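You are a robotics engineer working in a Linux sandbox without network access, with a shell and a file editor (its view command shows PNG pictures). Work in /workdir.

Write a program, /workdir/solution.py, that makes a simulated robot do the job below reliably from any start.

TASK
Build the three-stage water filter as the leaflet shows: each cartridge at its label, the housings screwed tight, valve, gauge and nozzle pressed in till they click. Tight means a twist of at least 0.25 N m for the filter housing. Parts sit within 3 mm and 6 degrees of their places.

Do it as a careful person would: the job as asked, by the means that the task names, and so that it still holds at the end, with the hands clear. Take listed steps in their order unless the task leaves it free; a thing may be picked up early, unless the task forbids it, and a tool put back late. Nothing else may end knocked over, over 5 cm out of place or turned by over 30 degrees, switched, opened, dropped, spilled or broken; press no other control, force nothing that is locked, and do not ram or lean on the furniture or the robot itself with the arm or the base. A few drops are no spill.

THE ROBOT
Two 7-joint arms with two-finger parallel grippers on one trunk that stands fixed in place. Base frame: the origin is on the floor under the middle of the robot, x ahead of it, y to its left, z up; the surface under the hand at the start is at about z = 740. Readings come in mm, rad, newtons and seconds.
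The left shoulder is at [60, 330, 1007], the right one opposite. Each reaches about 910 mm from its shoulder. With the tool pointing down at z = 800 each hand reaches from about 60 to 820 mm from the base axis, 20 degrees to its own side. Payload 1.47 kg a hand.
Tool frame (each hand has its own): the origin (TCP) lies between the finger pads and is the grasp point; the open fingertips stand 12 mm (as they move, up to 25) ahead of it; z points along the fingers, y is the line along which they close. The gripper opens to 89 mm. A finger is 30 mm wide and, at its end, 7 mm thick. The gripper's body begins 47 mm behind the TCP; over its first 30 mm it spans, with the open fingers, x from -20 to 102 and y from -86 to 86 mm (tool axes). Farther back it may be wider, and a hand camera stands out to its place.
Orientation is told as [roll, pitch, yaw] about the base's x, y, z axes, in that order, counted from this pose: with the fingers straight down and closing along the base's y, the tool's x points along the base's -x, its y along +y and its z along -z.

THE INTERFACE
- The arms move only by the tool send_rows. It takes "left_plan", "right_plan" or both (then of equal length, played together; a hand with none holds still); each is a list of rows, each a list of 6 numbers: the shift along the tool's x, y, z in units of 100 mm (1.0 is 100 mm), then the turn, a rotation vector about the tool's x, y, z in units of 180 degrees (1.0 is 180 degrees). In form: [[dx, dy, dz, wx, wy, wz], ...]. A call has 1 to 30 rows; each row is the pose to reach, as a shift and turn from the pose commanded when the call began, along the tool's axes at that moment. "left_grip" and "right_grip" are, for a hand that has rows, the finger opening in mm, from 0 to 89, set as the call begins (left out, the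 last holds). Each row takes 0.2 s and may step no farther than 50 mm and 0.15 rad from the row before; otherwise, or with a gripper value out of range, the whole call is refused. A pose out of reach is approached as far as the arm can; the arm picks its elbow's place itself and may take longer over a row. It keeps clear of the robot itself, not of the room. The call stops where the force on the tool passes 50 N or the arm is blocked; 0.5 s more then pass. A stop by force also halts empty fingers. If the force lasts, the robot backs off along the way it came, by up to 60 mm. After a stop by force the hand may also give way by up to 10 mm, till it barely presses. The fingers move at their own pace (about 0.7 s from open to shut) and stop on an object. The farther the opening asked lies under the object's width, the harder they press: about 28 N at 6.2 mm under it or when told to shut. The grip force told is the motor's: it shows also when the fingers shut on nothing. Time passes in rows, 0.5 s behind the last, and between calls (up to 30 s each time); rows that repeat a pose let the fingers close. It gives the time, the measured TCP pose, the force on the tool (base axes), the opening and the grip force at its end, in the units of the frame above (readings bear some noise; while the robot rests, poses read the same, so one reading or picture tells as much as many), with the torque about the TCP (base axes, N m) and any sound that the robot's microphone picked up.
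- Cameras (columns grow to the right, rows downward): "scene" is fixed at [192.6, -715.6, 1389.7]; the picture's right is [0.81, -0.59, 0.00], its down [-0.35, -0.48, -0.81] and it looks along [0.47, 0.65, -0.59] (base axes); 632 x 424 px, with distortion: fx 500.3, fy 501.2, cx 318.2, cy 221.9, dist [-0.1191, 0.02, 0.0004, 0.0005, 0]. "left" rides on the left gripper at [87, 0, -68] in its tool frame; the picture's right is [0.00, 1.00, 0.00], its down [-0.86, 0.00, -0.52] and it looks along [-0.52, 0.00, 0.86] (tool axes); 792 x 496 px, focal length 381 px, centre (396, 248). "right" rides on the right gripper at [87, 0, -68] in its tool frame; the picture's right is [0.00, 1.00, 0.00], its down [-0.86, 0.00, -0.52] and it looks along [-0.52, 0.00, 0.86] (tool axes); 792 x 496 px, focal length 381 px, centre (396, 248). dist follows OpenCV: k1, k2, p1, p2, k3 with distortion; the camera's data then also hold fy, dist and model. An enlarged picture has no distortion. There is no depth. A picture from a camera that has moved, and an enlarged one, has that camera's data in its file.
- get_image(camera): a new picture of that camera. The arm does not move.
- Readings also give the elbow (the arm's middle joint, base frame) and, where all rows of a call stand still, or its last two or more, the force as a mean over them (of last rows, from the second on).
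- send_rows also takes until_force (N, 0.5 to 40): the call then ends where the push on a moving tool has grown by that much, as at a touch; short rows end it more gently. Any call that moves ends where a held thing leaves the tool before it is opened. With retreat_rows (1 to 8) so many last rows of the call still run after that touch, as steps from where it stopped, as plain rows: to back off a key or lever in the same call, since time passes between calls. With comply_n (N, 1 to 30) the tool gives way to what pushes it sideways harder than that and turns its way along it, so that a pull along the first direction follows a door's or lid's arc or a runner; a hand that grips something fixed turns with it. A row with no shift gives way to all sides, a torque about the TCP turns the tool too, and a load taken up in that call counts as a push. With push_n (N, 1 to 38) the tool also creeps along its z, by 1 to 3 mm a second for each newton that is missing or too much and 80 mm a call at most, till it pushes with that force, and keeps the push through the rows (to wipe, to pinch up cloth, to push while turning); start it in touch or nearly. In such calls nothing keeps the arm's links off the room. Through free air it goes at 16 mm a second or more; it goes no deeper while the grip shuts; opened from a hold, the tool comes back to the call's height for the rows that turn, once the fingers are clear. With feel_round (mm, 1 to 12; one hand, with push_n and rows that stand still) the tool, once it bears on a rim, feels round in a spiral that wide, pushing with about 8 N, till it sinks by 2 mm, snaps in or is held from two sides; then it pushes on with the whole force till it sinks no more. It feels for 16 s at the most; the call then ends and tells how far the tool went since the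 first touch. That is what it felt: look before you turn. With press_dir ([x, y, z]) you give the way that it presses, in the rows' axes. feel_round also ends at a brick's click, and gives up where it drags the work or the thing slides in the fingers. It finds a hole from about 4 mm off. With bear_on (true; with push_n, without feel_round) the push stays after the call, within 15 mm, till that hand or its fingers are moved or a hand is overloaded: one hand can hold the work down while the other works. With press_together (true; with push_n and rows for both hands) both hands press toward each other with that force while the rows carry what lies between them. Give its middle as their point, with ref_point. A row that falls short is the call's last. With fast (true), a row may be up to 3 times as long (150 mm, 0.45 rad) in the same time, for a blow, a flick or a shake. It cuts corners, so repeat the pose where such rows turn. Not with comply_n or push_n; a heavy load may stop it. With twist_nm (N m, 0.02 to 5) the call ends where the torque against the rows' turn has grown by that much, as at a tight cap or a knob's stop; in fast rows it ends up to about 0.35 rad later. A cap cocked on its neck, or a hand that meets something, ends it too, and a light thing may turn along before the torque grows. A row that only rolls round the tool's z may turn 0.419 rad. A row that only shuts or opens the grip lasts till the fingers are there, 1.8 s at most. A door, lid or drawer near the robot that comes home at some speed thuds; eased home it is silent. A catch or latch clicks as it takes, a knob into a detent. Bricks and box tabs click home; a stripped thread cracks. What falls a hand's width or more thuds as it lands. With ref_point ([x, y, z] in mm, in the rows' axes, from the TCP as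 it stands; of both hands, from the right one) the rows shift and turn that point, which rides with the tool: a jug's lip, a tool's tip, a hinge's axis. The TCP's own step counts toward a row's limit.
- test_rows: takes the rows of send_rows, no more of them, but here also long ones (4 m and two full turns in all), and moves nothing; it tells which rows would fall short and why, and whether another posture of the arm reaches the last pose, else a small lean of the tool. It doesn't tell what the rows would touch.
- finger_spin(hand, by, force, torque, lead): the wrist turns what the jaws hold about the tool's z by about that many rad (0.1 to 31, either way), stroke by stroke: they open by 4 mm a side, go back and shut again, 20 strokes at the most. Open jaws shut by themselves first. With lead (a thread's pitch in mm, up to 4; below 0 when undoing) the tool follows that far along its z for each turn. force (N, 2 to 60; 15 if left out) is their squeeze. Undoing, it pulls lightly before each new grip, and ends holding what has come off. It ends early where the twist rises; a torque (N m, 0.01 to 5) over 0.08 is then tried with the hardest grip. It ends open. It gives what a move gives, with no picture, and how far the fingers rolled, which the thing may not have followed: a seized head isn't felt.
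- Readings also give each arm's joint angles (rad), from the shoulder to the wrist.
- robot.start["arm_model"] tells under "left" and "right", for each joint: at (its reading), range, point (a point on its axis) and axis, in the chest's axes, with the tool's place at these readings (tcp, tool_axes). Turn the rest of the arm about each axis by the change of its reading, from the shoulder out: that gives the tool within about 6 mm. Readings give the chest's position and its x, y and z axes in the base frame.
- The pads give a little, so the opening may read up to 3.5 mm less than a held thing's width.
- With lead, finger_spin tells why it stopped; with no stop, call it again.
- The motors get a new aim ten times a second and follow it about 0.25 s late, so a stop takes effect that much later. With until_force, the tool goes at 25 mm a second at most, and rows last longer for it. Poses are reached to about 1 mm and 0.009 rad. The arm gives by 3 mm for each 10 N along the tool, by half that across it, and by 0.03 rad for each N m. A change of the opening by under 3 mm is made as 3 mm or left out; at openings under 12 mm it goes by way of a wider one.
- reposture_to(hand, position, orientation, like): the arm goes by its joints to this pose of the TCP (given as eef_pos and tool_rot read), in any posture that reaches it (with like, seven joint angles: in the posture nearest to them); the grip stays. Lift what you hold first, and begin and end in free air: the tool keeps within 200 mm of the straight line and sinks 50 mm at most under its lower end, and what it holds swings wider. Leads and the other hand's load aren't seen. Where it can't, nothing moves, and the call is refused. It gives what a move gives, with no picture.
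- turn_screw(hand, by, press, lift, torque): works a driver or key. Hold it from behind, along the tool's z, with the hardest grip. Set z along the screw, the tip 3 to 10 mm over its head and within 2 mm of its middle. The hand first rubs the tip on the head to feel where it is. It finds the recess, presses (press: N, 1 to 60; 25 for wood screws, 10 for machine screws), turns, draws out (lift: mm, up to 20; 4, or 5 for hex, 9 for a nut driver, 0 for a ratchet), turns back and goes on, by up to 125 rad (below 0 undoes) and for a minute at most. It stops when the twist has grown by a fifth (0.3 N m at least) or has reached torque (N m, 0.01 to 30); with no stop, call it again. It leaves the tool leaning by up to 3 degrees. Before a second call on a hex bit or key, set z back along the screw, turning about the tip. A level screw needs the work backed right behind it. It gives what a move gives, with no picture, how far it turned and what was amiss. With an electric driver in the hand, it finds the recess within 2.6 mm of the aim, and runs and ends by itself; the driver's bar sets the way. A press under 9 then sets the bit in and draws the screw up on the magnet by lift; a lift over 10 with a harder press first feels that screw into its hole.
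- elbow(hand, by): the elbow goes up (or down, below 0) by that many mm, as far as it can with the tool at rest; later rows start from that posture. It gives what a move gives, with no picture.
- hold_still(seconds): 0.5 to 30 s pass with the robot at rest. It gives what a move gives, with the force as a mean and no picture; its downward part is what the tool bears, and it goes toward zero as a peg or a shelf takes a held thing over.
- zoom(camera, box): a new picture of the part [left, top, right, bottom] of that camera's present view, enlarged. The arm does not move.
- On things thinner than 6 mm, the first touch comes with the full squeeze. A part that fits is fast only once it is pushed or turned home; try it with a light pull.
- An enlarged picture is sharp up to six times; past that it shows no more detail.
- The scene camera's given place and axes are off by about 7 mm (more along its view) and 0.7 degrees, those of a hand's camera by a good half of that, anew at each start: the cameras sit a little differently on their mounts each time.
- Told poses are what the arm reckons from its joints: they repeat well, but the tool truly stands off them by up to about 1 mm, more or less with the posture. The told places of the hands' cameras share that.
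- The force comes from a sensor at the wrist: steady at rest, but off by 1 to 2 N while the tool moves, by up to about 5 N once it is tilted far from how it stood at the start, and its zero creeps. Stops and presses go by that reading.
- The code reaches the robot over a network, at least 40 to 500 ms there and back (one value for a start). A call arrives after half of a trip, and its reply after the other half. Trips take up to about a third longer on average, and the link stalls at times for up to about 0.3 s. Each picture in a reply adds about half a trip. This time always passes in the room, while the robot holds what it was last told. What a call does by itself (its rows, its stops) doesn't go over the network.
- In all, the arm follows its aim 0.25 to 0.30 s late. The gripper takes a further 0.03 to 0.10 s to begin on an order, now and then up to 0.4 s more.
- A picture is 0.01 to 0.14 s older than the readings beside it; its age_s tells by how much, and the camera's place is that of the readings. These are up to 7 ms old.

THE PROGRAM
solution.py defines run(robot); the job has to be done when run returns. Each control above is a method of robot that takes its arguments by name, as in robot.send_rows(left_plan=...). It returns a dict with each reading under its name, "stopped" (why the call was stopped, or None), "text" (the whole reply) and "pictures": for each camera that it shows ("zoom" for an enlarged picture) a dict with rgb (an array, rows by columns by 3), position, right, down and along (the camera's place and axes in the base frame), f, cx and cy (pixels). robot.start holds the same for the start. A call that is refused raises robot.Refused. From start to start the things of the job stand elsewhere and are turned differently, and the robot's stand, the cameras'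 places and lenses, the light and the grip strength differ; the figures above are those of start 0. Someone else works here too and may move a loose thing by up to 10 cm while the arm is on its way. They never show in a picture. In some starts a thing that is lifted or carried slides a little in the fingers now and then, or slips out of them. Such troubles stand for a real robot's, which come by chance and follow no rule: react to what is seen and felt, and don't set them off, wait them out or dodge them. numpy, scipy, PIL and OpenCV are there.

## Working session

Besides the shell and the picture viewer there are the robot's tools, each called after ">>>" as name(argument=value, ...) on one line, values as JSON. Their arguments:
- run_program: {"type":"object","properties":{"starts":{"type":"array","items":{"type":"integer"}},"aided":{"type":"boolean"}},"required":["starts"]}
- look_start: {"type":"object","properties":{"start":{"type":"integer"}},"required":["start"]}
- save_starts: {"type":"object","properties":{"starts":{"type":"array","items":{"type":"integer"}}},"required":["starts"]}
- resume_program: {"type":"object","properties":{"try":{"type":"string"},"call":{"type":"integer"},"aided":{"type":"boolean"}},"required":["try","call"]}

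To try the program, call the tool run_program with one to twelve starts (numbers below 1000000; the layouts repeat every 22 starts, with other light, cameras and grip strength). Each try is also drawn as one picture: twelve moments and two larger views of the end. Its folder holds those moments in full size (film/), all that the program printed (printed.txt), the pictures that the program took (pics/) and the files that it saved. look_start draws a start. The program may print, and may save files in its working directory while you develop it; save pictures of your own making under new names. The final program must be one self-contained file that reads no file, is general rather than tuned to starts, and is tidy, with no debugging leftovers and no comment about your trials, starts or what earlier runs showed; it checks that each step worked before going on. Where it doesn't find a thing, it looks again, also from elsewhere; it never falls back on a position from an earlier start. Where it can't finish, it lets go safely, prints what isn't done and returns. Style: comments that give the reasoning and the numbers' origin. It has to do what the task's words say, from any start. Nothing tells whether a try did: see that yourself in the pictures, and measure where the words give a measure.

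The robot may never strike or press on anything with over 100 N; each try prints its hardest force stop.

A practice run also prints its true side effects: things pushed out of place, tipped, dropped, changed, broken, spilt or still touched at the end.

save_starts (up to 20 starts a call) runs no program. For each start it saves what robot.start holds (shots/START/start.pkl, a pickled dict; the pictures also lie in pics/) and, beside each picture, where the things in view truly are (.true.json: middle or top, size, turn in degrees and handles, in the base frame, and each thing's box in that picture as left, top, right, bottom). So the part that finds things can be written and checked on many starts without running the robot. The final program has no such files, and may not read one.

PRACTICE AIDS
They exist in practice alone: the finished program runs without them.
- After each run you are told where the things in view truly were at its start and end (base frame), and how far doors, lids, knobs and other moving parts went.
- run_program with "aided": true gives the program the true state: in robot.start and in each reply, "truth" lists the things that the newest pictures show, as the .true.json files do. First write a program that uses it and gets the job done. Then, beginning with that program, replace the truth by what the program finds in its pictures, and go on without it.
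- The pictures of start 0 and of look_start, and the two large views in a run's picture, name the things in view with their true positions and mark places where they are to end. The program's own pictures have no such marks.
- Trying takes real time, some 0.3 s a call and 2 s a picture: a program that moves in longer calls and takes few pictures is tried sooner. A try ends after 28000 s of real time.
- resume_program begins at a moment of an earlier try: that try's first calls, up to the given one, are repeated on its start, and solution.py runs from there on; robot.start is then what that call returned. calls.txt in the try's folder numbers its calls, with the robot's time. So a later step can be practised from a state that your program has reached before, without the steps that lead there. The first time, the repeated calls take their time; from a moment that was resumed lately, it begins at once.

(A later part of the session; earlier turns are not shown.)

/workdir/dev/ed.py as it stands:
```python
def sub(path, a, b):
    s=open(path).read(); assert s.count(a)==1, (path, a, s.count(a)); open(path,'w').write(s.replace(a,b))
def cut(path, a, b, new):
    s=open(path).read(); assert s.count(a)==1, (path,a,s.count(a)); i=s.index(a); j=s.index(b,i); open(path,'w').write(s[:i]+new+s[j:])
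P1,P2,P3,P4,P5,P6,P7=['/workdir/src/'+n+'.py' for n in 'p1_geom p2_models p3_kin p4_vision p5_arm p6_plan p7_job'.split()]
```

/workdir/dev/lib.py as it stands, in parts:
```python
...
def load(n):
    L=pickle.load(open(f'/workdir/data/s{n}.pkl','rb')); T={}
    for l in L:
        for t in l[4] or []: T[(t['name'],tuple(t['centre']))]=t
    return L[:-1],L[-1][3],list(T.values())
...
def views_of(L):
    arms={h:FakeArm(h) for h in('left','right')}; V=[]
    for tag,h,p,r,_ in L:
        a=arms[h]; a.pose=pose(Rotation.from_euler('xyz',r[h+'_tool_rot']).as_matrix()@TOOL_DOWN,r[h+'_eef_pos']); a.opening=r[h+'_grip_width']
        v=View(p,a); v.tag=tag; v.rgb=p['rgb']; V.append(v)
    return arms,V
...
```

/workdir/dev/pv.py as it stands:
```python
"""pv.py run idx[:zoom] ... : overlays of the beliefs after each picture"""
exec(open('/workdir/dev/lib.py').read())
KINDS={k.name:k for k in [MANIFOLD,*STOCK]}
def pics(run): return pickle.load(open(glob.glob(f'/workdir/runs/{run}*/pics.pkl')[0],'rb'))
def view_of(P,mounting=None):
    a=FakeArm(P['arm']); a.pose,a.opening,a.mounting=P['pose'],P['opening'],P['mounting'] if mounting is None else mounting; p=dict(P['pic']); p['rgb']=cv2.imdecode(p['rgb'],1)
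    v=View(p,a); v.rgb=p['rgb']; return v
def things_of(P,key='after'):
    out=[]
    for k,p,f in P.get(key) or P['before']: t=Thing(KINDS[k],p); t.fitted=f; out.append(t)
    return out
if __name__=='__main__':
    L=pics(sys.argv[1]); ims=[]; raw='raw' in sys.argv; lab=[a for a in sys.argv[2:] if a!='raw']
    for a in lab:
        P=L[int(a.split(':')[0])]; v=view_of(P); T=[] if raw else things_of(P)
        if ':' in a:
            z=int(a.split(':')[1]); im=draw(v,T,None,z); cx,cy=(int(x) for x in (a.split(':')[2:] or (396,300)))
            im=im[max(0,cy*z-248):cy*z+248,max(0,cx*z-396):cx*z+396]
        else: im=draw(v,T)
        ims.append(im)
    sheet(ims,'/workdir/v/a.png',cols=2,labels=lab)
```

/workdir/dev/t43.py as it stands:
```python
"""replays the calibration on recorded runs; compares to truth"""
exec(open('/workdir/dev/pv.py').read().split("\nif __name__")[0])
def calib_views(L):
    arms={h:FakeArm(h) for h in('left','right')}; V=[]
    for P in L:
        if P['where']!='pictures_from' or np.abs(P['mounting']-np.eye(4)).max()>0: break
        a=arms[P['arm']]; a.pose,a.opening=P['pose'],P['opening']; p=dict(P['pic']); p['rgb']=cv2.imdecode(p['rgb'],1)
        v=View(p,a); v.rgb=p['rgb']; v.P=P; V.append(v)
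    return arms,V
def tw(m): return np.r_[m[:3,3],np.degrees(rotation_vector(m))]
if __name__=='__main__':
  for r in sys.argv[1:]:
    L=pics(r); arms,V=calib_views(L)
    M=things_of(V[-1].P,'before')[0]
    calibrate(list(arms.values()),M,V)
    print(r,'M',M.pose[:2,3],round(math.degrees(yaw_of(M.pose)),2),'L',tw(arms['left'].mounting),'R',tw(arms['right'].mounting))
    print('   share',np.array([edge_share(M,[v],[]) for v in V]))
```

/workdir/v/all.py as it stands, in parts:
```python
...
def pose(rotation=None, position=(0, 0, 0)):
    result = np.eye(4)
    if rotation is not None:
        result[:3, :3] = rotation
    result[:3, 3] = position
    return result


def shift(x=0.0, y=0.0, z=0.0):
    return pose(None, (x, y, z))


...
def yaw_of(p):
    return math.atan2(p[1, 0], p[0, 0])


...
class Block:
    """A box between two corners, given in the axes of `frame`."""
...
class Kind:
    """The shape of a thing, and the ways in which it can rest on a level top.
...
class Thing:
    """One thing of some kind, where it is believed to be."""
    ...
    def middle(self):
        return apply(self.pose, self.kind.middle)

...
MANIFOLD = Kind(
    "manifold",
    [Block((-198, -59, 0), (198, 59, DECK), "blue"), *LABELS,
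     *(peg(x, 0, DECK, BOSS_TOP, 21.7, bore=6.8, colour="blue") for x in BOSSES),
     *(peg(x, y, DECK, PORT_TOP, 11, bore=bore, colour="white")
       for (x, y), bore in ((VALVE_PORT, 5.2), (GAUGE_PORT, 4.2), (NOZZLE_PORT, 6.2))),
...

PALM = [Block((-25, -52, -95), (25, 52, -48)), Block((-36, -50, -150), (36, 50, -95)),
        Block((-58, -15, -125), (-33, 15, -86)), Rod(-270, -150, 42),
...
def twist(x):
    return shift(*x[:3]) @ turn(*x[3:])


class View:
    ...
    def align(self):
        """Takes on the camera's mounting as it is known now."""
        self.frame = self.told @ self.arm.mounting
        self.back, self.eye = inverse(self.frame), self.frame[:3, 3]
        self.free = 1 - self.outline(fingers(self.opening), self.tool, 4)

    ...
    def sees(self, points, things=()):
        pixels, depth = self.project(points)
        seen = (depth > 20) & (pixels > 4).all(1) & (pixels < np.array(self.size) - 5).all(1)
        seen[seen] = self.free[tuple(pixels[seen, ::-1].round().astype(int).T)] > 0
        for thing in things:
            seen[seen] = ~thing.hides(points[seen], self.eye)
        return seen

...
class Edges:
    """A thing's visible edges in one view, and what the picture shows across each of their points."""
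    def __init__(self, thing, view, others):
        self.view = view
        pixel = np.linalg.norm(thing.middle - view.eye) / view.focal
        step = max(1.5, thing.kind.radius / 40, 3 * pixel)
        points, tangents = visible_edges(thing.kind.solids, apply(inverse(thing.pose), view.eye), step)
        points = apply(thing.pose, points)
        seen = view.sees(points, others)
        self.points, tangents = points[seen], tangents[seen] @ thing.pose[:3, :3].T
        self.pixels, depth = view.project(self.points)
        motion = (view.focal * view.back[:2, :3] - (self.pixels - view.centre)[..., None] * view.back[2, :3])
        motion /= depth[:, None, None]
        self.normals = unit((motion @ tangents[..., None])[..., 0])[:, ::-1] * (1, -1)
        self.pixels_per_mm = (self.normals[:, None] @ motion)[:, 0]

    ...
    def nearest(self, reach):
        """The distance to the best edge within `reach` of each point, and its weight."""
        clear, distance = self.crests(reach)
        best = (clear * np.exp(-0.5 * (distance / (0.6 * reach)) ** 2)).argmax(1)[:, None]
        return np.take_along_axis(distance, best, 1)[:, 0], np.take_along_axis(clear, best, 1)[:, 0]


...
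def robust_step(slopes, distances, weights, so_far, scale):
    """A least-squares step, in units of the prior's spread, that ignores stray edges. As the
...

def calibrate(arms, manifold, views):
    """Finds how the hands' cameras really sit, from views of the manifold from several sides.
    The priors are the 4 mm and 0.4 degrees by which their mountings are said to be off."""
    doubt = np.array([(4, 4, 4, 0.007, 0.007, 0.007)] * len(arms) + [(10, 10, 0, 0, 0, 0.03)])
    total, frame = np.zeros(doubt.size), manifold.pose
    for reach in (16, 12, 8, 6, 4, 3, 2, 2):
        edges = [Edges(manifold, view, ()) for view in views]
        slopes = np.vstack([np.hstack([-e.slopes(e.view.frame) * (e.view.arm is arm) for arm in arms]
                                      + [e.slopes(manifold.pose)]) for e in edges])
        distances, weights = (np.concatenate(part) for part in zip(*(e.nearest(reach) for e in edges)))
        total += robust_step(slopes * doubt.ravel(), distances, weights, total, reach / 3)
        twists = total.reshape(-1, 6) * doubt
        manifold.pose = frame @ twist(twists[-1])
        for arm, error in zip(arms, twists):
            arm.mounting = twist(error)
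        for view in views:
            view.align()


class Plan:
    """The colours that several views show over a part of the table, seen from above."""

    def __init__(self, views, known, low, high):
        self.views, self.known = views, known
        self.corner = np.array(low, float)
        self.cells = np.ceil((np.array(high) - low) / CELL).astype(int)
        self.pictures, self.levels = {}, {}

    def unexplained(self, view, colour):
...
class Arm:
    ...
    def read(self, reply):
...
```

View /workdir/v/a.png

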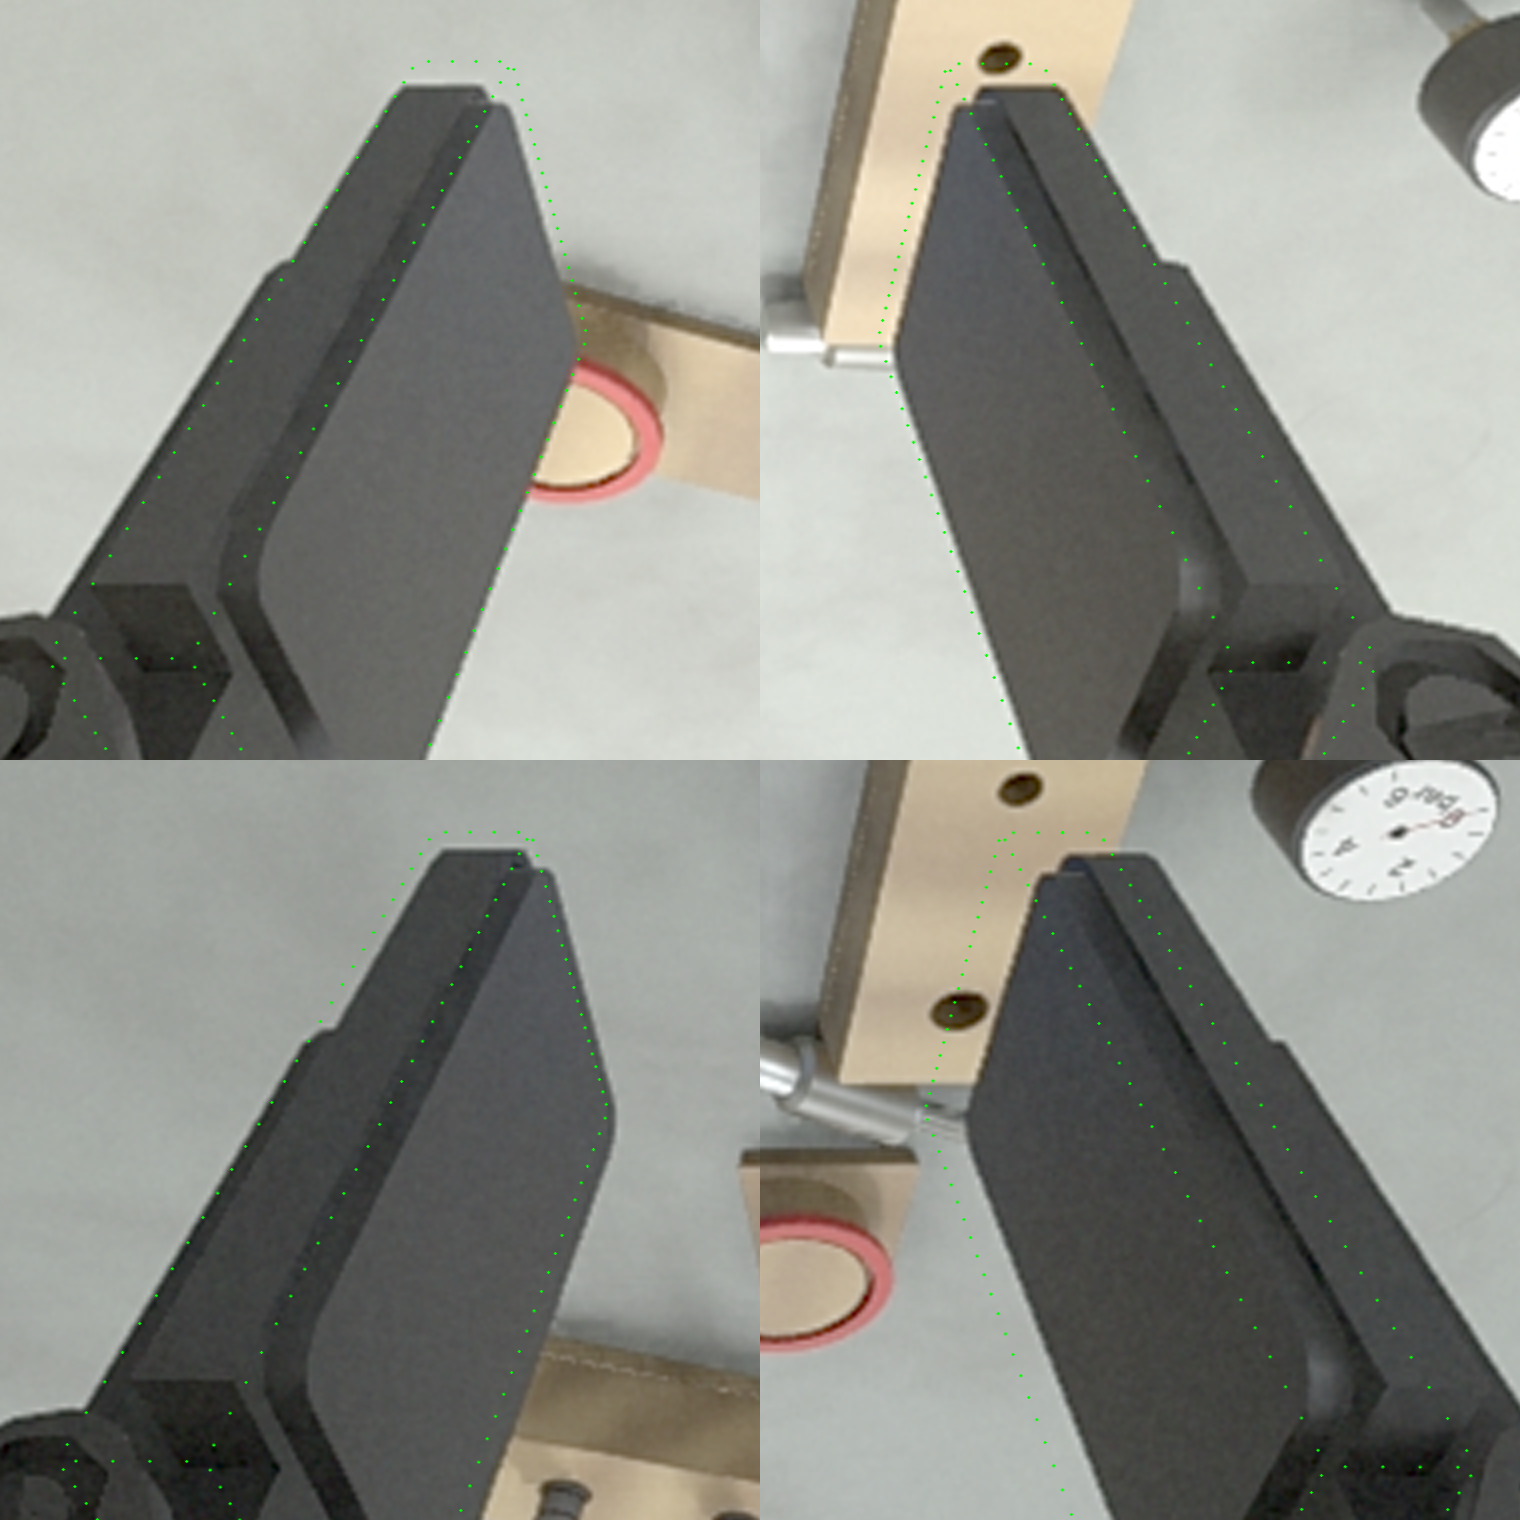

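```bash
cd /workdir && cp -r src src_051 && cat > /tmp/e.py <<'EOF'
exec(open('/workdir/dev/ed.py').read())
cut(P4,'def calibrate(arms','class Plan:','''def calibrate(arms, manifold, views):
    """Finds how the hands' cameras really sit, from views of the manifold and of their own pads.
    The priors are the 4 mm and 0.4 degrees by which their mountings are said to be off, and the
    millimetre by which an arm may stand off its told pose, differently in each view."""
    doubt = np.array([(4, 4, 4, 0.007, 0.007, 0.007)] * len(arms) + [(10, 10, 0, 0, 0, 0.03)]
                     + [(0.7, 0.7, 0.7, 0.002, 0.002, 0.002)] * len(views))
    twists, frame = np.zeros(doubt.shape), manifold.pose
    for reach, with_pads in zip((16, 12, 8, 6, 10, 6, 4, 3, 2, 2), [False] * 4 + [PADS_ON] * 6):
        found = []
        for i, view in enumerate(views, len(arms) + 1):
            seen = [Thing(MANIFOLD, manifold.pose @ twist(twists[i]))] + [Thing(PADS, view.tool)] * with_pads
            for thing in seen:
                edges = Edges(thing, view, ())
                slopes = np.zeros((len(edges.points), *doubt.shape))
                slopes[:, arms.index(view.arm)] = -edges.slopes(view.frame)
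                if thing.kind is MANIFOLD:
                    slopes[:, i] = slopes[:, len(arms)] = edges.slopes(thing.pose)
                found.append(((slopes * doubt).reshape(-1, doubt.size), *edges.nearest(reach)))
        so_far = (twists / np.maximum(doubt, 1e-9)).ravel()
        twists += robust_step(*map(np.concatenate, zip(*found)), so_far, reach / 3).reshape(-1, 6) * doubt
        manifold.pose = frame @ twist(twists[len(arms)])
        for arm, error in zip(arms, twists):
            arm.mounting = twist(error)
        for view in views:
            view.align()


''')
sub(P4,'seen = view.sees(points, others)\n        self.points','seen = view.sees(points, others) | (thing.kind is PADS)\n        self.points')
sub(P2,'''PALM = [''','''# The end and the far side of each open pad, as they stand out against the table in the hand's own camera.
PADS = Kind("pads", [Block((x0, side * y, z0), (x1, side * y, z1)) for side in (-1, 1)
                     for y, x0, x1, z0, z1 in ((44.5, -11, 11, 10, 10), (44.5, -15, -15, -20, 7))], (), [])
PADS_ON = False
PALM = [''')
EOF
python3 /tmp/e.py
cat > dev/t47.py <<'EOF'
exec(open('/workdir/dev/t43.py').read().split("\nif __name__")[0])
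def sets():
    for r in '046_start2 047_start5 047_start8 048 049 050_start116 050_start130 051_start120 051_start129 051_start131'.split():
        arms,V=calib_views(pics(r)); yield r,arms,V,things_of(V[-1].P,'before')[0]
    for n in range(22):
        L,st,T=load(n); arms,V=views_of(L); w=pickle.load(open(f'/workdir/data/w{n}.pkl','rb')); yield str(n),arms,V,Thing(MANIFOLD,shift(3,-2)@w[0][0][1])
def residuals(arm,V,reach):
    out=[]
    for s in PADS.solids:
        k=Kind('x',[s],(),[]); R=[]
        for v in V:
            if v.arm is not arm: continue
            v.free=v.free*0+1
            e=Edges(Thing(k,v.tool),v,()); d,w=e.nearest(reach)
            inward=-np.sign(s.middle[1])*np.sign(e.normals[:,0]); a=e.pixels[:,1]
            R+=[(x,y) for x,y,ww in zip(a,d*inward,w) if ww>.5]
        R=np.array(R); m=np.median(R[:,0]); out+=[np.median(R[R[:,0]<m,1]),np.median(R[R[:,0]>=m,1])]
    return np.array(out)
if __name__=='__main__':
    PADS_ON=len(sys.argv)>1; A=[]
    for r,arms,V,M in sets():
        t0=time.time(); calibrate(list(arms.values()),M,V); dt=time.time()-t0
        print(r,M.pose[:2,3],round(math.degrees(yaw_of(M.pose)),2),len(V),f'{dt:.1f}s',set(v.opening for v in V))
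        for a in arms.values(): x=residuals(a,V,4 if PADS_ON else 14); A.append(x); print('    ',tw(a.mounting),x)
    print(np.mean(A,0),np.std(A,0))
EOF
python3 dev/t47.py
```

```text
046_start2 [ 640.57 -130.5 ] -90.0 16 1.5s {89}
     [-0.32  2.45 -3.43  0.39 -0.36 -0.01] [ 3.89  3.59  0.85  0.9   0.44  0.1  -2.12 -2.55]
     [-1.76  1.27  5.22  0.39 -0.08  0.22] [ 0.11  0.14 -1.36 -1.3   0.07  0.09 -2.59 -2.12]
047_start5 [639.61 -29.34] -89.98 16 1.4s {89}
     [ 1.85 -3.44 -3.02 -0.29  0.19  0.09] [-1.78 -1.07 -1.61 -1.61  0.48  0.63  0.61  0.62]
     [-0.04  1.5  -9.8   0.4  -0.1  -0.36] [-0.01 -0.05 -0.8  -1.35  3.26  3.08  2.03  2.57]
047_start8 [ 609.62 -319.92] 90.06 16 1.4s {89}
     [ 3.23 -1.65  2.52 -0.17  0.35  0.12] [ 3.87  3.76  1.35  1.95  1.09  0.95 -1.03 -1.32]
     [ 0.9   2.36  2.84  0.    0.19 -0.12] [ 4.68  4.3   1.16  1.24 -0.16 -0.2  -3.08 -4.21]
048 [639.9  -29.69] -89.95 16 1.5s {89}
     [ 1.04  1.46 -4.29  0.09  0.23 -0.02] [ 0.36 -0.1  -1.08 -1.24  2.64  2.64  1.4   2.37]
     [ 3.3   2.01  3.54  0.3  -0.07 -0.05] [ 5.33  4.98  1.74  1.97  0.7   0.81 -0.58 -0.38]
049 [640.13  70.37] -89.94 16 1.5s {89}
     [-0.72 -0.26 -3.76  0.14  0.4   0.01] [-0.73  0.75 -1.27 -1.33  2.5   1.93  0.1  -0.11]
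     [ 0.17  1.84  1.41 -0.24  0.27  0.08] [ 0.33  0.36  0.02  0.2   0.11  0.35 -0.58 -0.3 ]
050_start116 [639.49 -79.93] -90.02 16 1.5s {89}
     [-0.52  1.15 -3.52 -0.15 -0.   -0.09] [-0.54  0.19  0.15  0.16 -0.12 -0.89 -0.98 -1.03]
     [ 0.91  0.77 -0.88  0.24 -0.33 -0.49] [-2.57 -2.51 -1.03 -1.22 -0.89 -0.85  0.24  0.3 ]
050_start130 [639.9   70.05] -90.04 16 1.5s {89}
     [ 1.28 -1.2   4.85  0.39  0.04  0.17] [ 0.63  0.74 -0.26 -0.12 -0.7  -0.91 -1.2  -0.99]
     [0.4  4.22 3.35 0.22 0.29 0.06] [-2.22 -2.28 -1.32 -1.33 -0.22 -0.04  0.88  1.  ]
051_start120 [638.88 -29.39] -89.98 16 1.4s {89}
     [-3.53  1.4   0.27 -0.09  0.2  -0.13] [-2.54 -2.29 -0.98 -1.01  1.76  1.91  2.2   2.67]
     [-1.81  6.82  9.89  0.11  0.3  -0.25] [-1.35 -1.07  0.26  0.1  -4.03 -3.78 -0.87 -0.25]
051_start129 [639.43 -30.03] -90.09 16 1.4s {89}
     [-4.88  2.1  -1.73 -0.08 -0.35  0.39] [ 0.26  0.25 -2.03 -2.42  3.08  3.08  1.39  1.37]
     [-1.62  1.45 -4.12  0.16 -0.19  0.18] [-2.42 -2.17 -0.61 -0.67 -1.74 -1.38  1.41  1.79]
051_start131 [639.76 -31.07] -90.05 16 1.5s {89}
     [-1.99  1.15  1.98 -0.05  0.12  0.2 ] [ 1.06  0.93 -1.3  -1.57  4.3   4.15  1.54  1.75]
     [ 2.16  0.46 -6.84  0.37 -0.08  0.13] [ 1.77  2.29  1.25  1.39 -1.42 -1.33 -2.44 -2.42]
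0 [640.39 -29.79] -90.03 14 1.2s {89}
     [ 3.03  0.8   7.09  0.06  0.24 -0.1 ] [ 2.42  2.24 -1.01 -1.48  2.43  2.3  -0.58 -0.68]
     [-0.5   1.25  3.16 -0.24  0.14 -0.39] [ 0.63  0.61 -2.43 -2.5   1.35  1.24 -1.23 -1.26]
1 [641.39  70.57] -89.97 14 1.2s {89}
     [ 0.72  0.33 -4.5  -0.37 -0.02  0.07] [-0.19 -0.13 -3.4  -3.6   4.84  4.69  1.43  1.57]
     [-0.97  3.61  4.08 -0.18  0.11  0.05] [ 0.97  1.05 -4.6  -4.85  5.65  5.47 -0.41 -0.23]
2 [ 640.74 -130.5 ] -90.02 13 1.1s {89}
     [-0.17  2.67 -3.48  0.5  -0.36  0.01] [ 3.69  3.56  0.83  0.85  0.17  0.23 -2.32 -2.49]
     [-1.67  0.98  5.34  0.36 -0.09  0.24] [ 1.28  1.22 -1.77 -1.79  0.96  0.57 -2.03 -2.18]
3 [638.62 -30.32] -90.07 14 1.2s {89}
     [-1.84  0.99 -0.93  0.06 -0.24 -0.08] [-0.99 -1.1  -0.41 -0.72  2.07  1.76  3.05  3.53]
     [ 1.64  1.24  3.27  0.04  0.04 -0.13] [-1.78 -1.61  0.19  0.23 -1.55 -1.4   0.77  0.95]
4 [640.63 -29.8 ] -90.0 13 1.1s {89}
     [-2.63  2.87 -0.76  0.52  0.15  0.22] [ 2.07  1.92 -1.28 -1.28  2.01  1.78 -2.12 -2.5 ]
     [ 0.57  0.47 -1.4  -0.3   0.39 -0.23] [ 1.    0.96 -1.51 -1.7   2.21  2.65  0.3   0.46]
5 [639.55 -29.39] -89.97 14 1.2s {89}
     [ 1.73 -3.32 -3.15 -0.29  0.19  0.07] [-2.42 -2.37 -2.3  -2.59  0.6   0.56  1.07  1.18]
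     [ 0.09  1.19 -9.55  0.35 -0.12 -0.37] [-0.12  0.02 -1.04 -1.11  4.69  4.23  2.67  2.93]
6 [640.09 -80.92] -90.05 14 1.1s {89}
     [-0.87  2.27  3.22  0.14  0.31 -0.27] [ 2.6   2.38  0.92  1.08  0.63  0.22 -1.62 -1.67]
     [-3.81  0.74 -5.28 -0.19 -0.13 -0.28] [ 1.76  1.65  1.39  1.58 -0.81 -0.75 -1.49 -1.69]
7 [ 640.86 -130.8 ] -90.05 12 0.9s {89}
     [-2.42  0.3  -2.95  0.21  0.34  0.55] [ 5.64  5.29  2.91  3.27 -1.94 -1.83 -4.46 -4.91]
     [ -6.89   3.08 -10.94   0.13  -0.12  -0.26] [ 2.09  2.   -0.02  0.07  0.52  0.5  -1.95 -2.14]
8 [ 609.4  -320.16] 90.04 12 1.0s {89}
     [ 4.   -1.18  1.83 -0.16  0.25  0.09] [ 3.2   3.06  3.1   3.52 -2.4  -2.23 -2.15 -2.49]
     [ 0.9   2.87  2.59  0.05  0.23 -0.1 ] [ 3.52  3.51  1.32  1.49 -1.3  -1.26 -3.34 -3.96]
9 [639.77 -30.86] -90.02 14 1.2s {89}
     [  0.42   1.46 -11.84   0.74   0.14   0.09] [ 1.99  2.01  0.97  1.08  0.42  0.29 -0.93 -0.87]
     [-0.4  -0.93  1.57 -0.01  0.25  0.08] [ 3.75  3.57  2.04  2.2  -0.89 -0.54 -2.32 -2.52]
10 [640.98 -31.24] -90.04 14 1.2s {89}
     [0.48 1.73 1.24 0.2  0.42 0.16] [ 4.17  3.97  1.91  2.19 -1.58 -1.42 -4.13 -4.58]
     [-2.05  1.79 -0.53 -0.02  0.02  0.4 ] [ 4.15  3.91  1.09  1.39  0.72  1.31 -2.35 -2.68]
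11 [640.07 -80.45] -89.99 14 1.2s {89}
     [ 0.6  -2.08  5.21 -0.07 -0.25  0.11] [ 0.99  0.84 -0.55 -0.78  2.16  2.    0.77  0.84]
     [-1.11  2.39  3.35  0.25  0.04  0.04] [ 2.86  2.62  0.72  0.8  -0.28 -0.35 -2.31 -2.44]
12 [639.19  69.08] -90.06 14 1.3s {89}
     [-0.06  5.22 -0.33  0.23 -0.35 -0.05] [ 0.84  0.81 -0.03  0.03  1.66  1.57  0.73  1.04]
     [-2.9   0.82 -3.66  0.7  -0.16 -0.12] [ 2.78  2.63  3.27  3.25 -2.32 -2.2  -1.79 -1.92]
13 [640.41  70.19] -90.02 14 1.2s {89}
     [ 1.5  -2.16  9.95 -0.38 -0.12 -0.11] [ 0.19  0.15 -2.64 -2.89  4.7   4.43  2.01  2.08]
     [ 6.38  2.96  0.66  0.07  0.38 -0.01] [-0.58 -0.29 -2.99 -3.55  2.87  2.71  0.67  0.97]
14 [641.19  19.97] -90.02 15 1.3s {89}
     [ 0.09 -0.55  9.59 -0.18  0.19 -0.18] [ 2.45  2.2  -1.83 -1.95  3.99  3.64 -1.64 -0.63]
     [-1.38 -0.44  4.22  0.06  0.17  0.19] [ 3.55  3.28 -1.2  -1.44  2.89  2.7  -2.28 -2.57]
15 [640.08 -30.74] -90.07 14 1.2s {89}
     [ 2.3  -0.76 -9.67  0.46 -0.36  0.18] [ 2.28  2.3   0.26  0.13  1.13  1.07 -0.68 -0.65]
     [-4.03  0.75  1.02 -0.1   0.02 -0.05] [ 2.38  1.99 -0.25 -0.36  0.53  0.69 -1.59 -1.71]
16 [640.59 -30.52] -89.97 14 1.2s {89}
     [ 5.17 -2.13  9.83  0.15  0.27  0.08] [ 2.28  2.52 -0.33 -0.04  1.4   1.33 -0.93 -1.06]
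     [-1.52 -4.74 -6.92  0.15 -0.35  0.26] [ 5.07  4.92  2.79  3.12 -0.42 -0.27 -2.4  -2.68]
17 [639.89 -29.89] -90.0 14 1.2s {89}
     [-2.08  0.35  1.39  0.21 -0.21 -0.1 ] [ 2.44  2.11  0.72  0.84  0.75  0.74 -0.59 -0.7 ]
     [-0.96  2.59  0.85 -0.03 -0.11 -0.39] [-1.85 -1.67 -2.41 -2.63  1.62  1.64  1.    1.23]
18 [640.49  68.71] -90.04 14 1.2s {89}
     [-0.97  0.8  -5.05 -0.04 -0.3   0.03] [ 2.96  2.87  0.77  0.86  1.65  1.38 -0.57 -0.89]
     [-0.09 -0.18 -9.18  0.17  0.01  0.19] [ 6.64  7.    4.29  4.73 -1.78 -1.77 -4.53 -4.96]
19 [639.43 -30.12] -90.05 14 1.2s {89}
     [ 0.26 -1.03 -3.49  0.24 -0.24  0.28] [-1.57 -1.52 -3.3  -3.76  4.91  4.96  3.83  4.2 ]
     [-0.43 -3.02 -3.45 -0.04  0.23  0.22] [ 1.17  1.15  1.23  1.35  0.41  0.36 -0.25 -0.2 ]
20 [639.63  69.71] -89.99 14 1.2s {89}
     [-0.47  1.1   0.59 -0.29  0.37  0.33] [ 0.22  0.2  -0.13 -0.14  1.38  1.24  0.94  0.86]
     [-7.76  1.75  6.05  0.22 -0.14  0.22] [ 2.34  2.34  2.21  2.7  -0.83 -0.85 -1.3  -1.4 ]
21 [638.65 -29.81] -89.99 14 1.2s {89}
     [-0.95  1.05 -3.32 -0.06 -0.18 -0.06] [-2.95 -2.86 -2.42 -2.75  2.12  2.01  2.95  3.35]
     [1.86 6.46 0.4  0.35 0.12 0.22] [-0.91 -0.86 -0.39 -0.56  1.15  1.02  1.14  1.43]
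[ 1.27  1.27 -0.19 -0.2   0.93  0.89 -0.54 -0.52] [2.27 2.15 1.77 1.96 2.   1.91 1.86 2.1 ]
```

```bash
cd /workdir && sed -i 's/((44.5, -11, 11, 10, 10), (44.5, -15, -15, -20, 7))/((44.5, -11, 11, 10.6, 10.6), (44.5, -14.8, -14.8, -20, 7))/' src/p2_models.py && python3 dev/t47.py | tail -1 && python3 dev/t47.py on
```

```text
[ 0.13  0.19  0.09  0.12 -0.23 -0.21 -0.27 -0.19] [2.27 2.14 1.76 1.95 1.99 1.92 1.86 2.1 ]
046_start2 [ 640.39 -130.36] -89.97 16 1.6s {89}
     [-0.92  3.13 -3.78  0.44 -0.34 -0.05] [ 0.22  0.1   0.02 -0.03  0.15 -0.16  0.09  0.05]
     [-1.85  2.22  5.93  0.49 -0.1   0.21] [-1.12 -0.5   0.05  0.19 -0.09 -0.06 -0.22  0.51]
047_start5 [639.71 -29.63] -89.96 16 1.6s {89}
     [ 2.08 -3.85 -2.1  -0.33  0.24  0.08] [ 0.    0.65 -0.01  0.09 -0.08  0.06  0.01 -0.03]
     [  0.49   1.15 -10.34   0.38  -0.11  -0.39] [ 0.2   0.12 -0.02  0.46  0.1   0.14 -0.09  0.26]
047_start8 [ 609.46 -319.68] 90.02 16 1.6s {89}
     [ 2.91 -1.71  1.94 -0.19  0.34  0.16] [ 0.27  0.31 -0.03  0.5   0.2   0.05 -0.01 -0.14]
     [ 0.04  3.34  2.68  0.1   0.26 -0.08] [ 0.01 -0.07 -0.05 -0.1   0.1   0.08  0.58 -0.12]
048 [640.02 -29.67] -89.92 16 1.6s {89}
     [ 1.68  0.88 -4.61  0.01  0.16 -0.08] [ 0.41  0.4   0.08  0.07 -0.12 -0.02 -0.79  0.01]
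     [ 2.73  1.79  2.85  0.29  0.01 -0.08] [ 0.37  0.23 -0.07 -0.06 -0.02 -0.05  0.21  0.46]
049 [640.21  70.33] -90.04 16 1.6s {89}
     [-0.37  0.23 -3.81  0.24  0.37  0.09] [-1.19  0.19  0.    0.03  0.27 -0.05  0.15 -0.02]
     [ 0.13  1.73  1.86 -0.29  0.27  0.23] [-0.24 -0.36 -0.05 -0.03 -0.01  0.3   0.63  1.07]
050_start116 [639.63 -79.91] -90.04 16 1.7s {89}
     [-0.87  0.78 -2.76 -0.18  0.06 -0.08] [-0.88 -0.13 -0.05 -1.1   0.91  0.06  0.12  0.19]
     [ 1.32  0.07  0.61  0.17 -0.42 -0.46] [-0.15 -0.27  0.17  0.16  0.11  0.14  0.07  0.23]
050_start130 [639.98  70.09] -90.0 16 1.5s {89}
     [ 0.92 -1.34  5.46  0.37  0.09  0.1 ] [-0.22 -0.09 -0.21 -0.18  0.04 -0.28  0.44  0.28]
     [0.91 3.4  4.39 0.14 0.19 0.01] [ 0.01 -0.16  0.    0.18 -0.06 -0.62 -0.29 -0.34]
051_start120 [639.04 -29.33] -89.94 16 1.6s {89}
     [-2.71  0.71  0.69 -0.17  0.15 -0.15] [-0.09 -0.04  1.27  1.39 -0.24 -0.3  -0.19 -0.09]
     [-1.95  5.72 11.33  0.04  0.22 -0.37] [-0.    0.17 -0.1  -0.1  -0.28 -0.42 -0.13 -0.22]
051_start129 [639.61 -29.98] -90.03 16 1.6s {89}
     [-4.33  2.28 -2.01 -0.08 -0.42  0.28] [ 0.17  0.23 -0.11 -0.12 -0.15  0.05  0.05 -0.24]
     [-0.96  0.28 -2.98  0.07 -0.31  0.09] [ 0.07  0.1  -0.14 -0.07 -1.18 -0.95 -0.17 -0.05]
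051_start131 [639.76 -30.96] -90.07 16 1.6s {89}
     [-1.33  1.34  1.18 -0.02  0.02  0.21] [ 0.   -0.12 -0.02  0.03  0.    0.31 -0.07 -0.07]
     [ 1.57  0.38 -6.4   0.34 -0.05  0.16] [-0.29  0.29  0.07  0.07 -0.1  -0.03 -0.23  0.09]
0 [640.07 -29.75] -89.99 14 1.4s {89}
     [ 3.12  1.38  6.85  0.09  0.22 -0.12] [ 0.05  0.02  0.13 -0.22  0.06  0.07 -0.04 -0.03]
     [-0.29  2.42  3.6  -0.11  0.08 -0.45] [-0.06 -0.15 -0.04  0.18 -0.29 -0.24  0.04  0.02]
1 [640.81  70.31] -90.02 14 1.3s {89}
     [ 1.7   1.31 -4.9  -0.29 -0.1   0.12] [-0.   -0.12 -0.02  0.22 -0.01 -0.02  0.13 -0.13]
     [-0.26  5.64  3.76 -0.03  0.1   0.09] [-0.07  0.16  0.04  0.01 -0.09  0.26 -0.03  0.17]
2 [ 640.37 -130.18] -89.99 13 1.2s {89}
     [-0.69  3.14 -3.79  0.49 -0.37 -0.03] [ 0.03  0.03 -0.09 -0.14 -0.12 -0.05 -0.14 -0.1 ]
     [-1.63  2.02  5.89  0.47 -0.14  0.2 ] [ 0.03  0.02 -0.01  0.08  0.06  0.06  0.08  0.01]
3 [639.08 -30.17] -90.06 14 1.3s {89}
     [-1.21 -0.36 -1.09 -0.07 -0.31 -0.13] [ 0.12 -0.    0.04  0.11  0.04 -0.06  0.12  0.17]
     [ 1.83 -0.26  4.24 -0.1  -0.03 -0.15] [ 0.1   0.07 -0.23 -0.17 -0.05 -0.11 -0.07 -0.06]
4 [640.39 -30.04] -89.99 13 1.3s {89}
     [-2.75  4.18 -0.71  0.65  0.18  0.24] [ 0.04  0.06  0.1   0.26  0.02 -0.02 -0.1  -0.22]
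     [ 0.84  0.93 -1.66 -0.26  0.39 -0.25] [ 0.1   0.09  0.03  0.05 -0.5   0.05 -0.05 -0.03]
5 [639.9  -29.99] -89.99 14 1.4s {89}
     [ 2.07 -3.59 -2.11 -0.3   0.26  0.05] [ 0.02  0.01 -0.02 -0.04 -0.29 -0.34  0.09  0.18]
     [  0.7    0.81 -10.61   0.31  -0.07  -0.31] [-0.09  0.02  0.08  0.06  0.15  0.05 -0.12  0.  ]
6 [640.08 -80.71] -90.08 14 1.4s {89}
     [-1.21  2.33  3.11  0.16  0.31 -0.24] [ 0.02  0.01 -0.01 -0.01  0.09  0.03 -0.11 -0.02]
     [-4.29  0.28 -5.06 -0.26 -0.1  -0.25] [-0.15 -0.16  0.01 -0.05  0.07  0.09 -0.02 -0.06]
7 [ 640.59 -130.43] -90.05 12 1.1s {89}
     [-3.75  0.88 -3.12  0.24  0.4   0.54] [-0.02 -0.03 -0.17 -0.1  -0.04  0.01  0.   -0.01]
     [ -7.18   3.8  -10.84   0.19  -0.12  -0.26] [ 0.1   0.09 -0.08 -0.04 -0.06  0.04  0.03  0.02]
8 [ 609.34 -319.7 ] 90.04 12 1.1s {89}
     [ 3.09 -1.96  1.97 -0.26  0.3   0.1 ] [-0.01 -0.01 -0.01  0.   -0.05 -0.05  0.15 -0.01]
     [ 0.07  3.43  2.85  0.11  0.27 -0.08] [-0.08  0.01  0.   -0.01 -0.    0.05 -0.1  -0.04]
9 [639.72 -30.57] -90.02 14 1.3s {89}
     [  0.19   1.28 -12.07   0.73   0.12   0.11] [ 0.04  0.04  0.03  0.06  0.11 -0.05 -0.1  -0.02]
     [-1.2  -0.97  1.39 -0.02  0.3   0.08] [-0.06 -0.01 -0.06 -0.06 -0.01  0.16 -0.04  0.02]
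10 [640.68 -30.99] -90.03 14 1.3s {89}
     [-0.57  2.31  1.47  0.24  0.49  0.17] [-0.13 -0.07 -0.07  0.18  0.16  0.14 -0.04 -0.05]
     [-2.8   2.42 -0.97  0.03  0.09  0.4 ] [-0.03 -0.06 -0.28 -0.09  0.32  0.97  0.18  0.23]
11 [640.01 -80.28] -89.99 14 1.3s {89}
     [ 0.87 -2.19  5.   -0.08 -0.3   0.11] [-0.02 -0.16  0.01 -0.09  0.   -0.04  0.13  0.13]
     [-1.65  2.76  3.49  0.29  0.06  0.03] [-0.09 -0.11 -0.07  0.01  0.07 -0.01  0.02  0.21]
12 [639.47  69.24] -90.05 14 1.3s {89}
     [ 0.14  4.71 -0.59  0.19 -0.39 -0.07] [ 0.02 -0.01 -0.07  0.02  0.15  0.07 -0.15 -0.01]
     [-3.83 -0.24 -3.49  0.59 -0.09 -0.1 ] [ 0.07  0.07  0.2  -0.22  0.02 -0.01  0.02  0.15]
13 [640.23  70.04] -90.0 14 1.3s {89}
     [ 2.34 -1.92  9.59 -0.39 -0.21 -0.14] [ 0.02  0.02  0.06  0.07 -0.09 -0.06 -0.13 -0.12]
     [ 7.04  3.68  0.93  0.16  0.32 -0.05] [-0.1   0.13  0.17  0.08 -0.05  0.06 -0.14 -0.  ]
14 [640.73  19.94] -90.03 15 1.4s {89}
     [ 0.38  1.01  9.29 -0.01  0.15 -0.13] [-0.16 -0.2   0.76  0.86 -0.09 -0.06  0.22  0.45]
     [-1.56  1.3   3.78  0.23  0.2   0.19] [-0.12 -0.09  0.16  0.14 -0.17 -0.14 -0.04 -0.06]
15 [639.83 -30.5 ] -90.02 14 1.3s {89}
     [  2.19  -0.53 -10.09   0.45  -0.39   0.16] [-0.1   0.09  0.04 -0.06  0.01  0.02  0.06  0.11]
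     [-4.35  1.33  1.1  -0.02  0.02 -0.13] [ 0.25 -0.33 -0.15 -0.26  0.03 -0.05  0.09  0.13]
16 [640.49 -30.1 ] -89.95 14 1.4s {89}
     [ 5.11 -1.81  9.63  0.18  0.23  0.07] [-0.43 -0.19 -0.19  0.15 -0.01  0.07  0.02 -0.03]
     [-2.68 -4.64 -7.81  0.17 -0.24  0.23] [-0.08  0.09 -0.19 -0.07 -0.12 -0.01 -0.05  0.08]
17 [639.82 -29.84] -90.0 14 1.4s {89}
     [-2.29  0.13  1.13  0.17 -0.21 -0.11] [ 0.23  0.23 -0.09 -0.03 -0.06 -0.04 -0.04 -0.02]
     [-0.24  2.5   1.52 -0.04 -0.22 -0.41] [-0.11  0.01  0.02  0.15 -0.08  0.03  0.02  0.05]
18 [640.49  69.14] -90.05 14 1.4s {89}
     [-1.09  1.04 -5.78 -0.01 -0.35  0.05] [-0.06 -0.   -0.01 -0.02  0.09  0.04 -0.26  0.29]
     [ -1.91   0.45 -10.09   0.24   0.16   0.19] [-0.55  0.33  0.07 -0.05  0.09  0.01  0.09  0.14]
19 [639.74 -30.25] -90.04 14 1.4s {89}
     [ 1.59 -1.18 -3.96  0.23 -0.36  0.22] [ 0.11  0.07 -0.03 -0.01 -0.24  0.06  0.11  0.11]
     [-0.68 -3.69 -3.59 -0.09  0.27  0.24] [-0.15 -0.07  0.16  0.17  0.07  0.03 -0.16  0.17]
20 [639.84  69.73] -90.03 14 1.4s {89}
     [-0.23  0.61  0.53 -0.32  0.34  0.35] [-0.01 -0.04  0.02  0.06 -0.   -0.04  0.15 -0.06]
     [-8.41  0.95  6.05  0.11 -0.06  0.29] [-0.09 -0.01 -0.16  0.17  0.02 -0.06 -0.06  0.01]
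21 [639.12 -30.08] -89.99 14 1.5s {89}
     [-0.08  0.13 -2.8  -0.14 -0.21 -0.1 ] [ 0.06 -0.02 -0.06 -0.07 -0.13 -0.14  0.02 -0.02]
     [2.2  5.6  0.67 0.28 0.1  0.25] [-0.08  0.03 -0.02 -0.08  0.15  0.09 -0.12 -0.  ]
[-0.06  0.01  0.01  0.04 -0.02 -0.01 -0.    0.06] [0.27 0.18 0.21 0.28 0.23 0.23 0.19 0.2 ]
```

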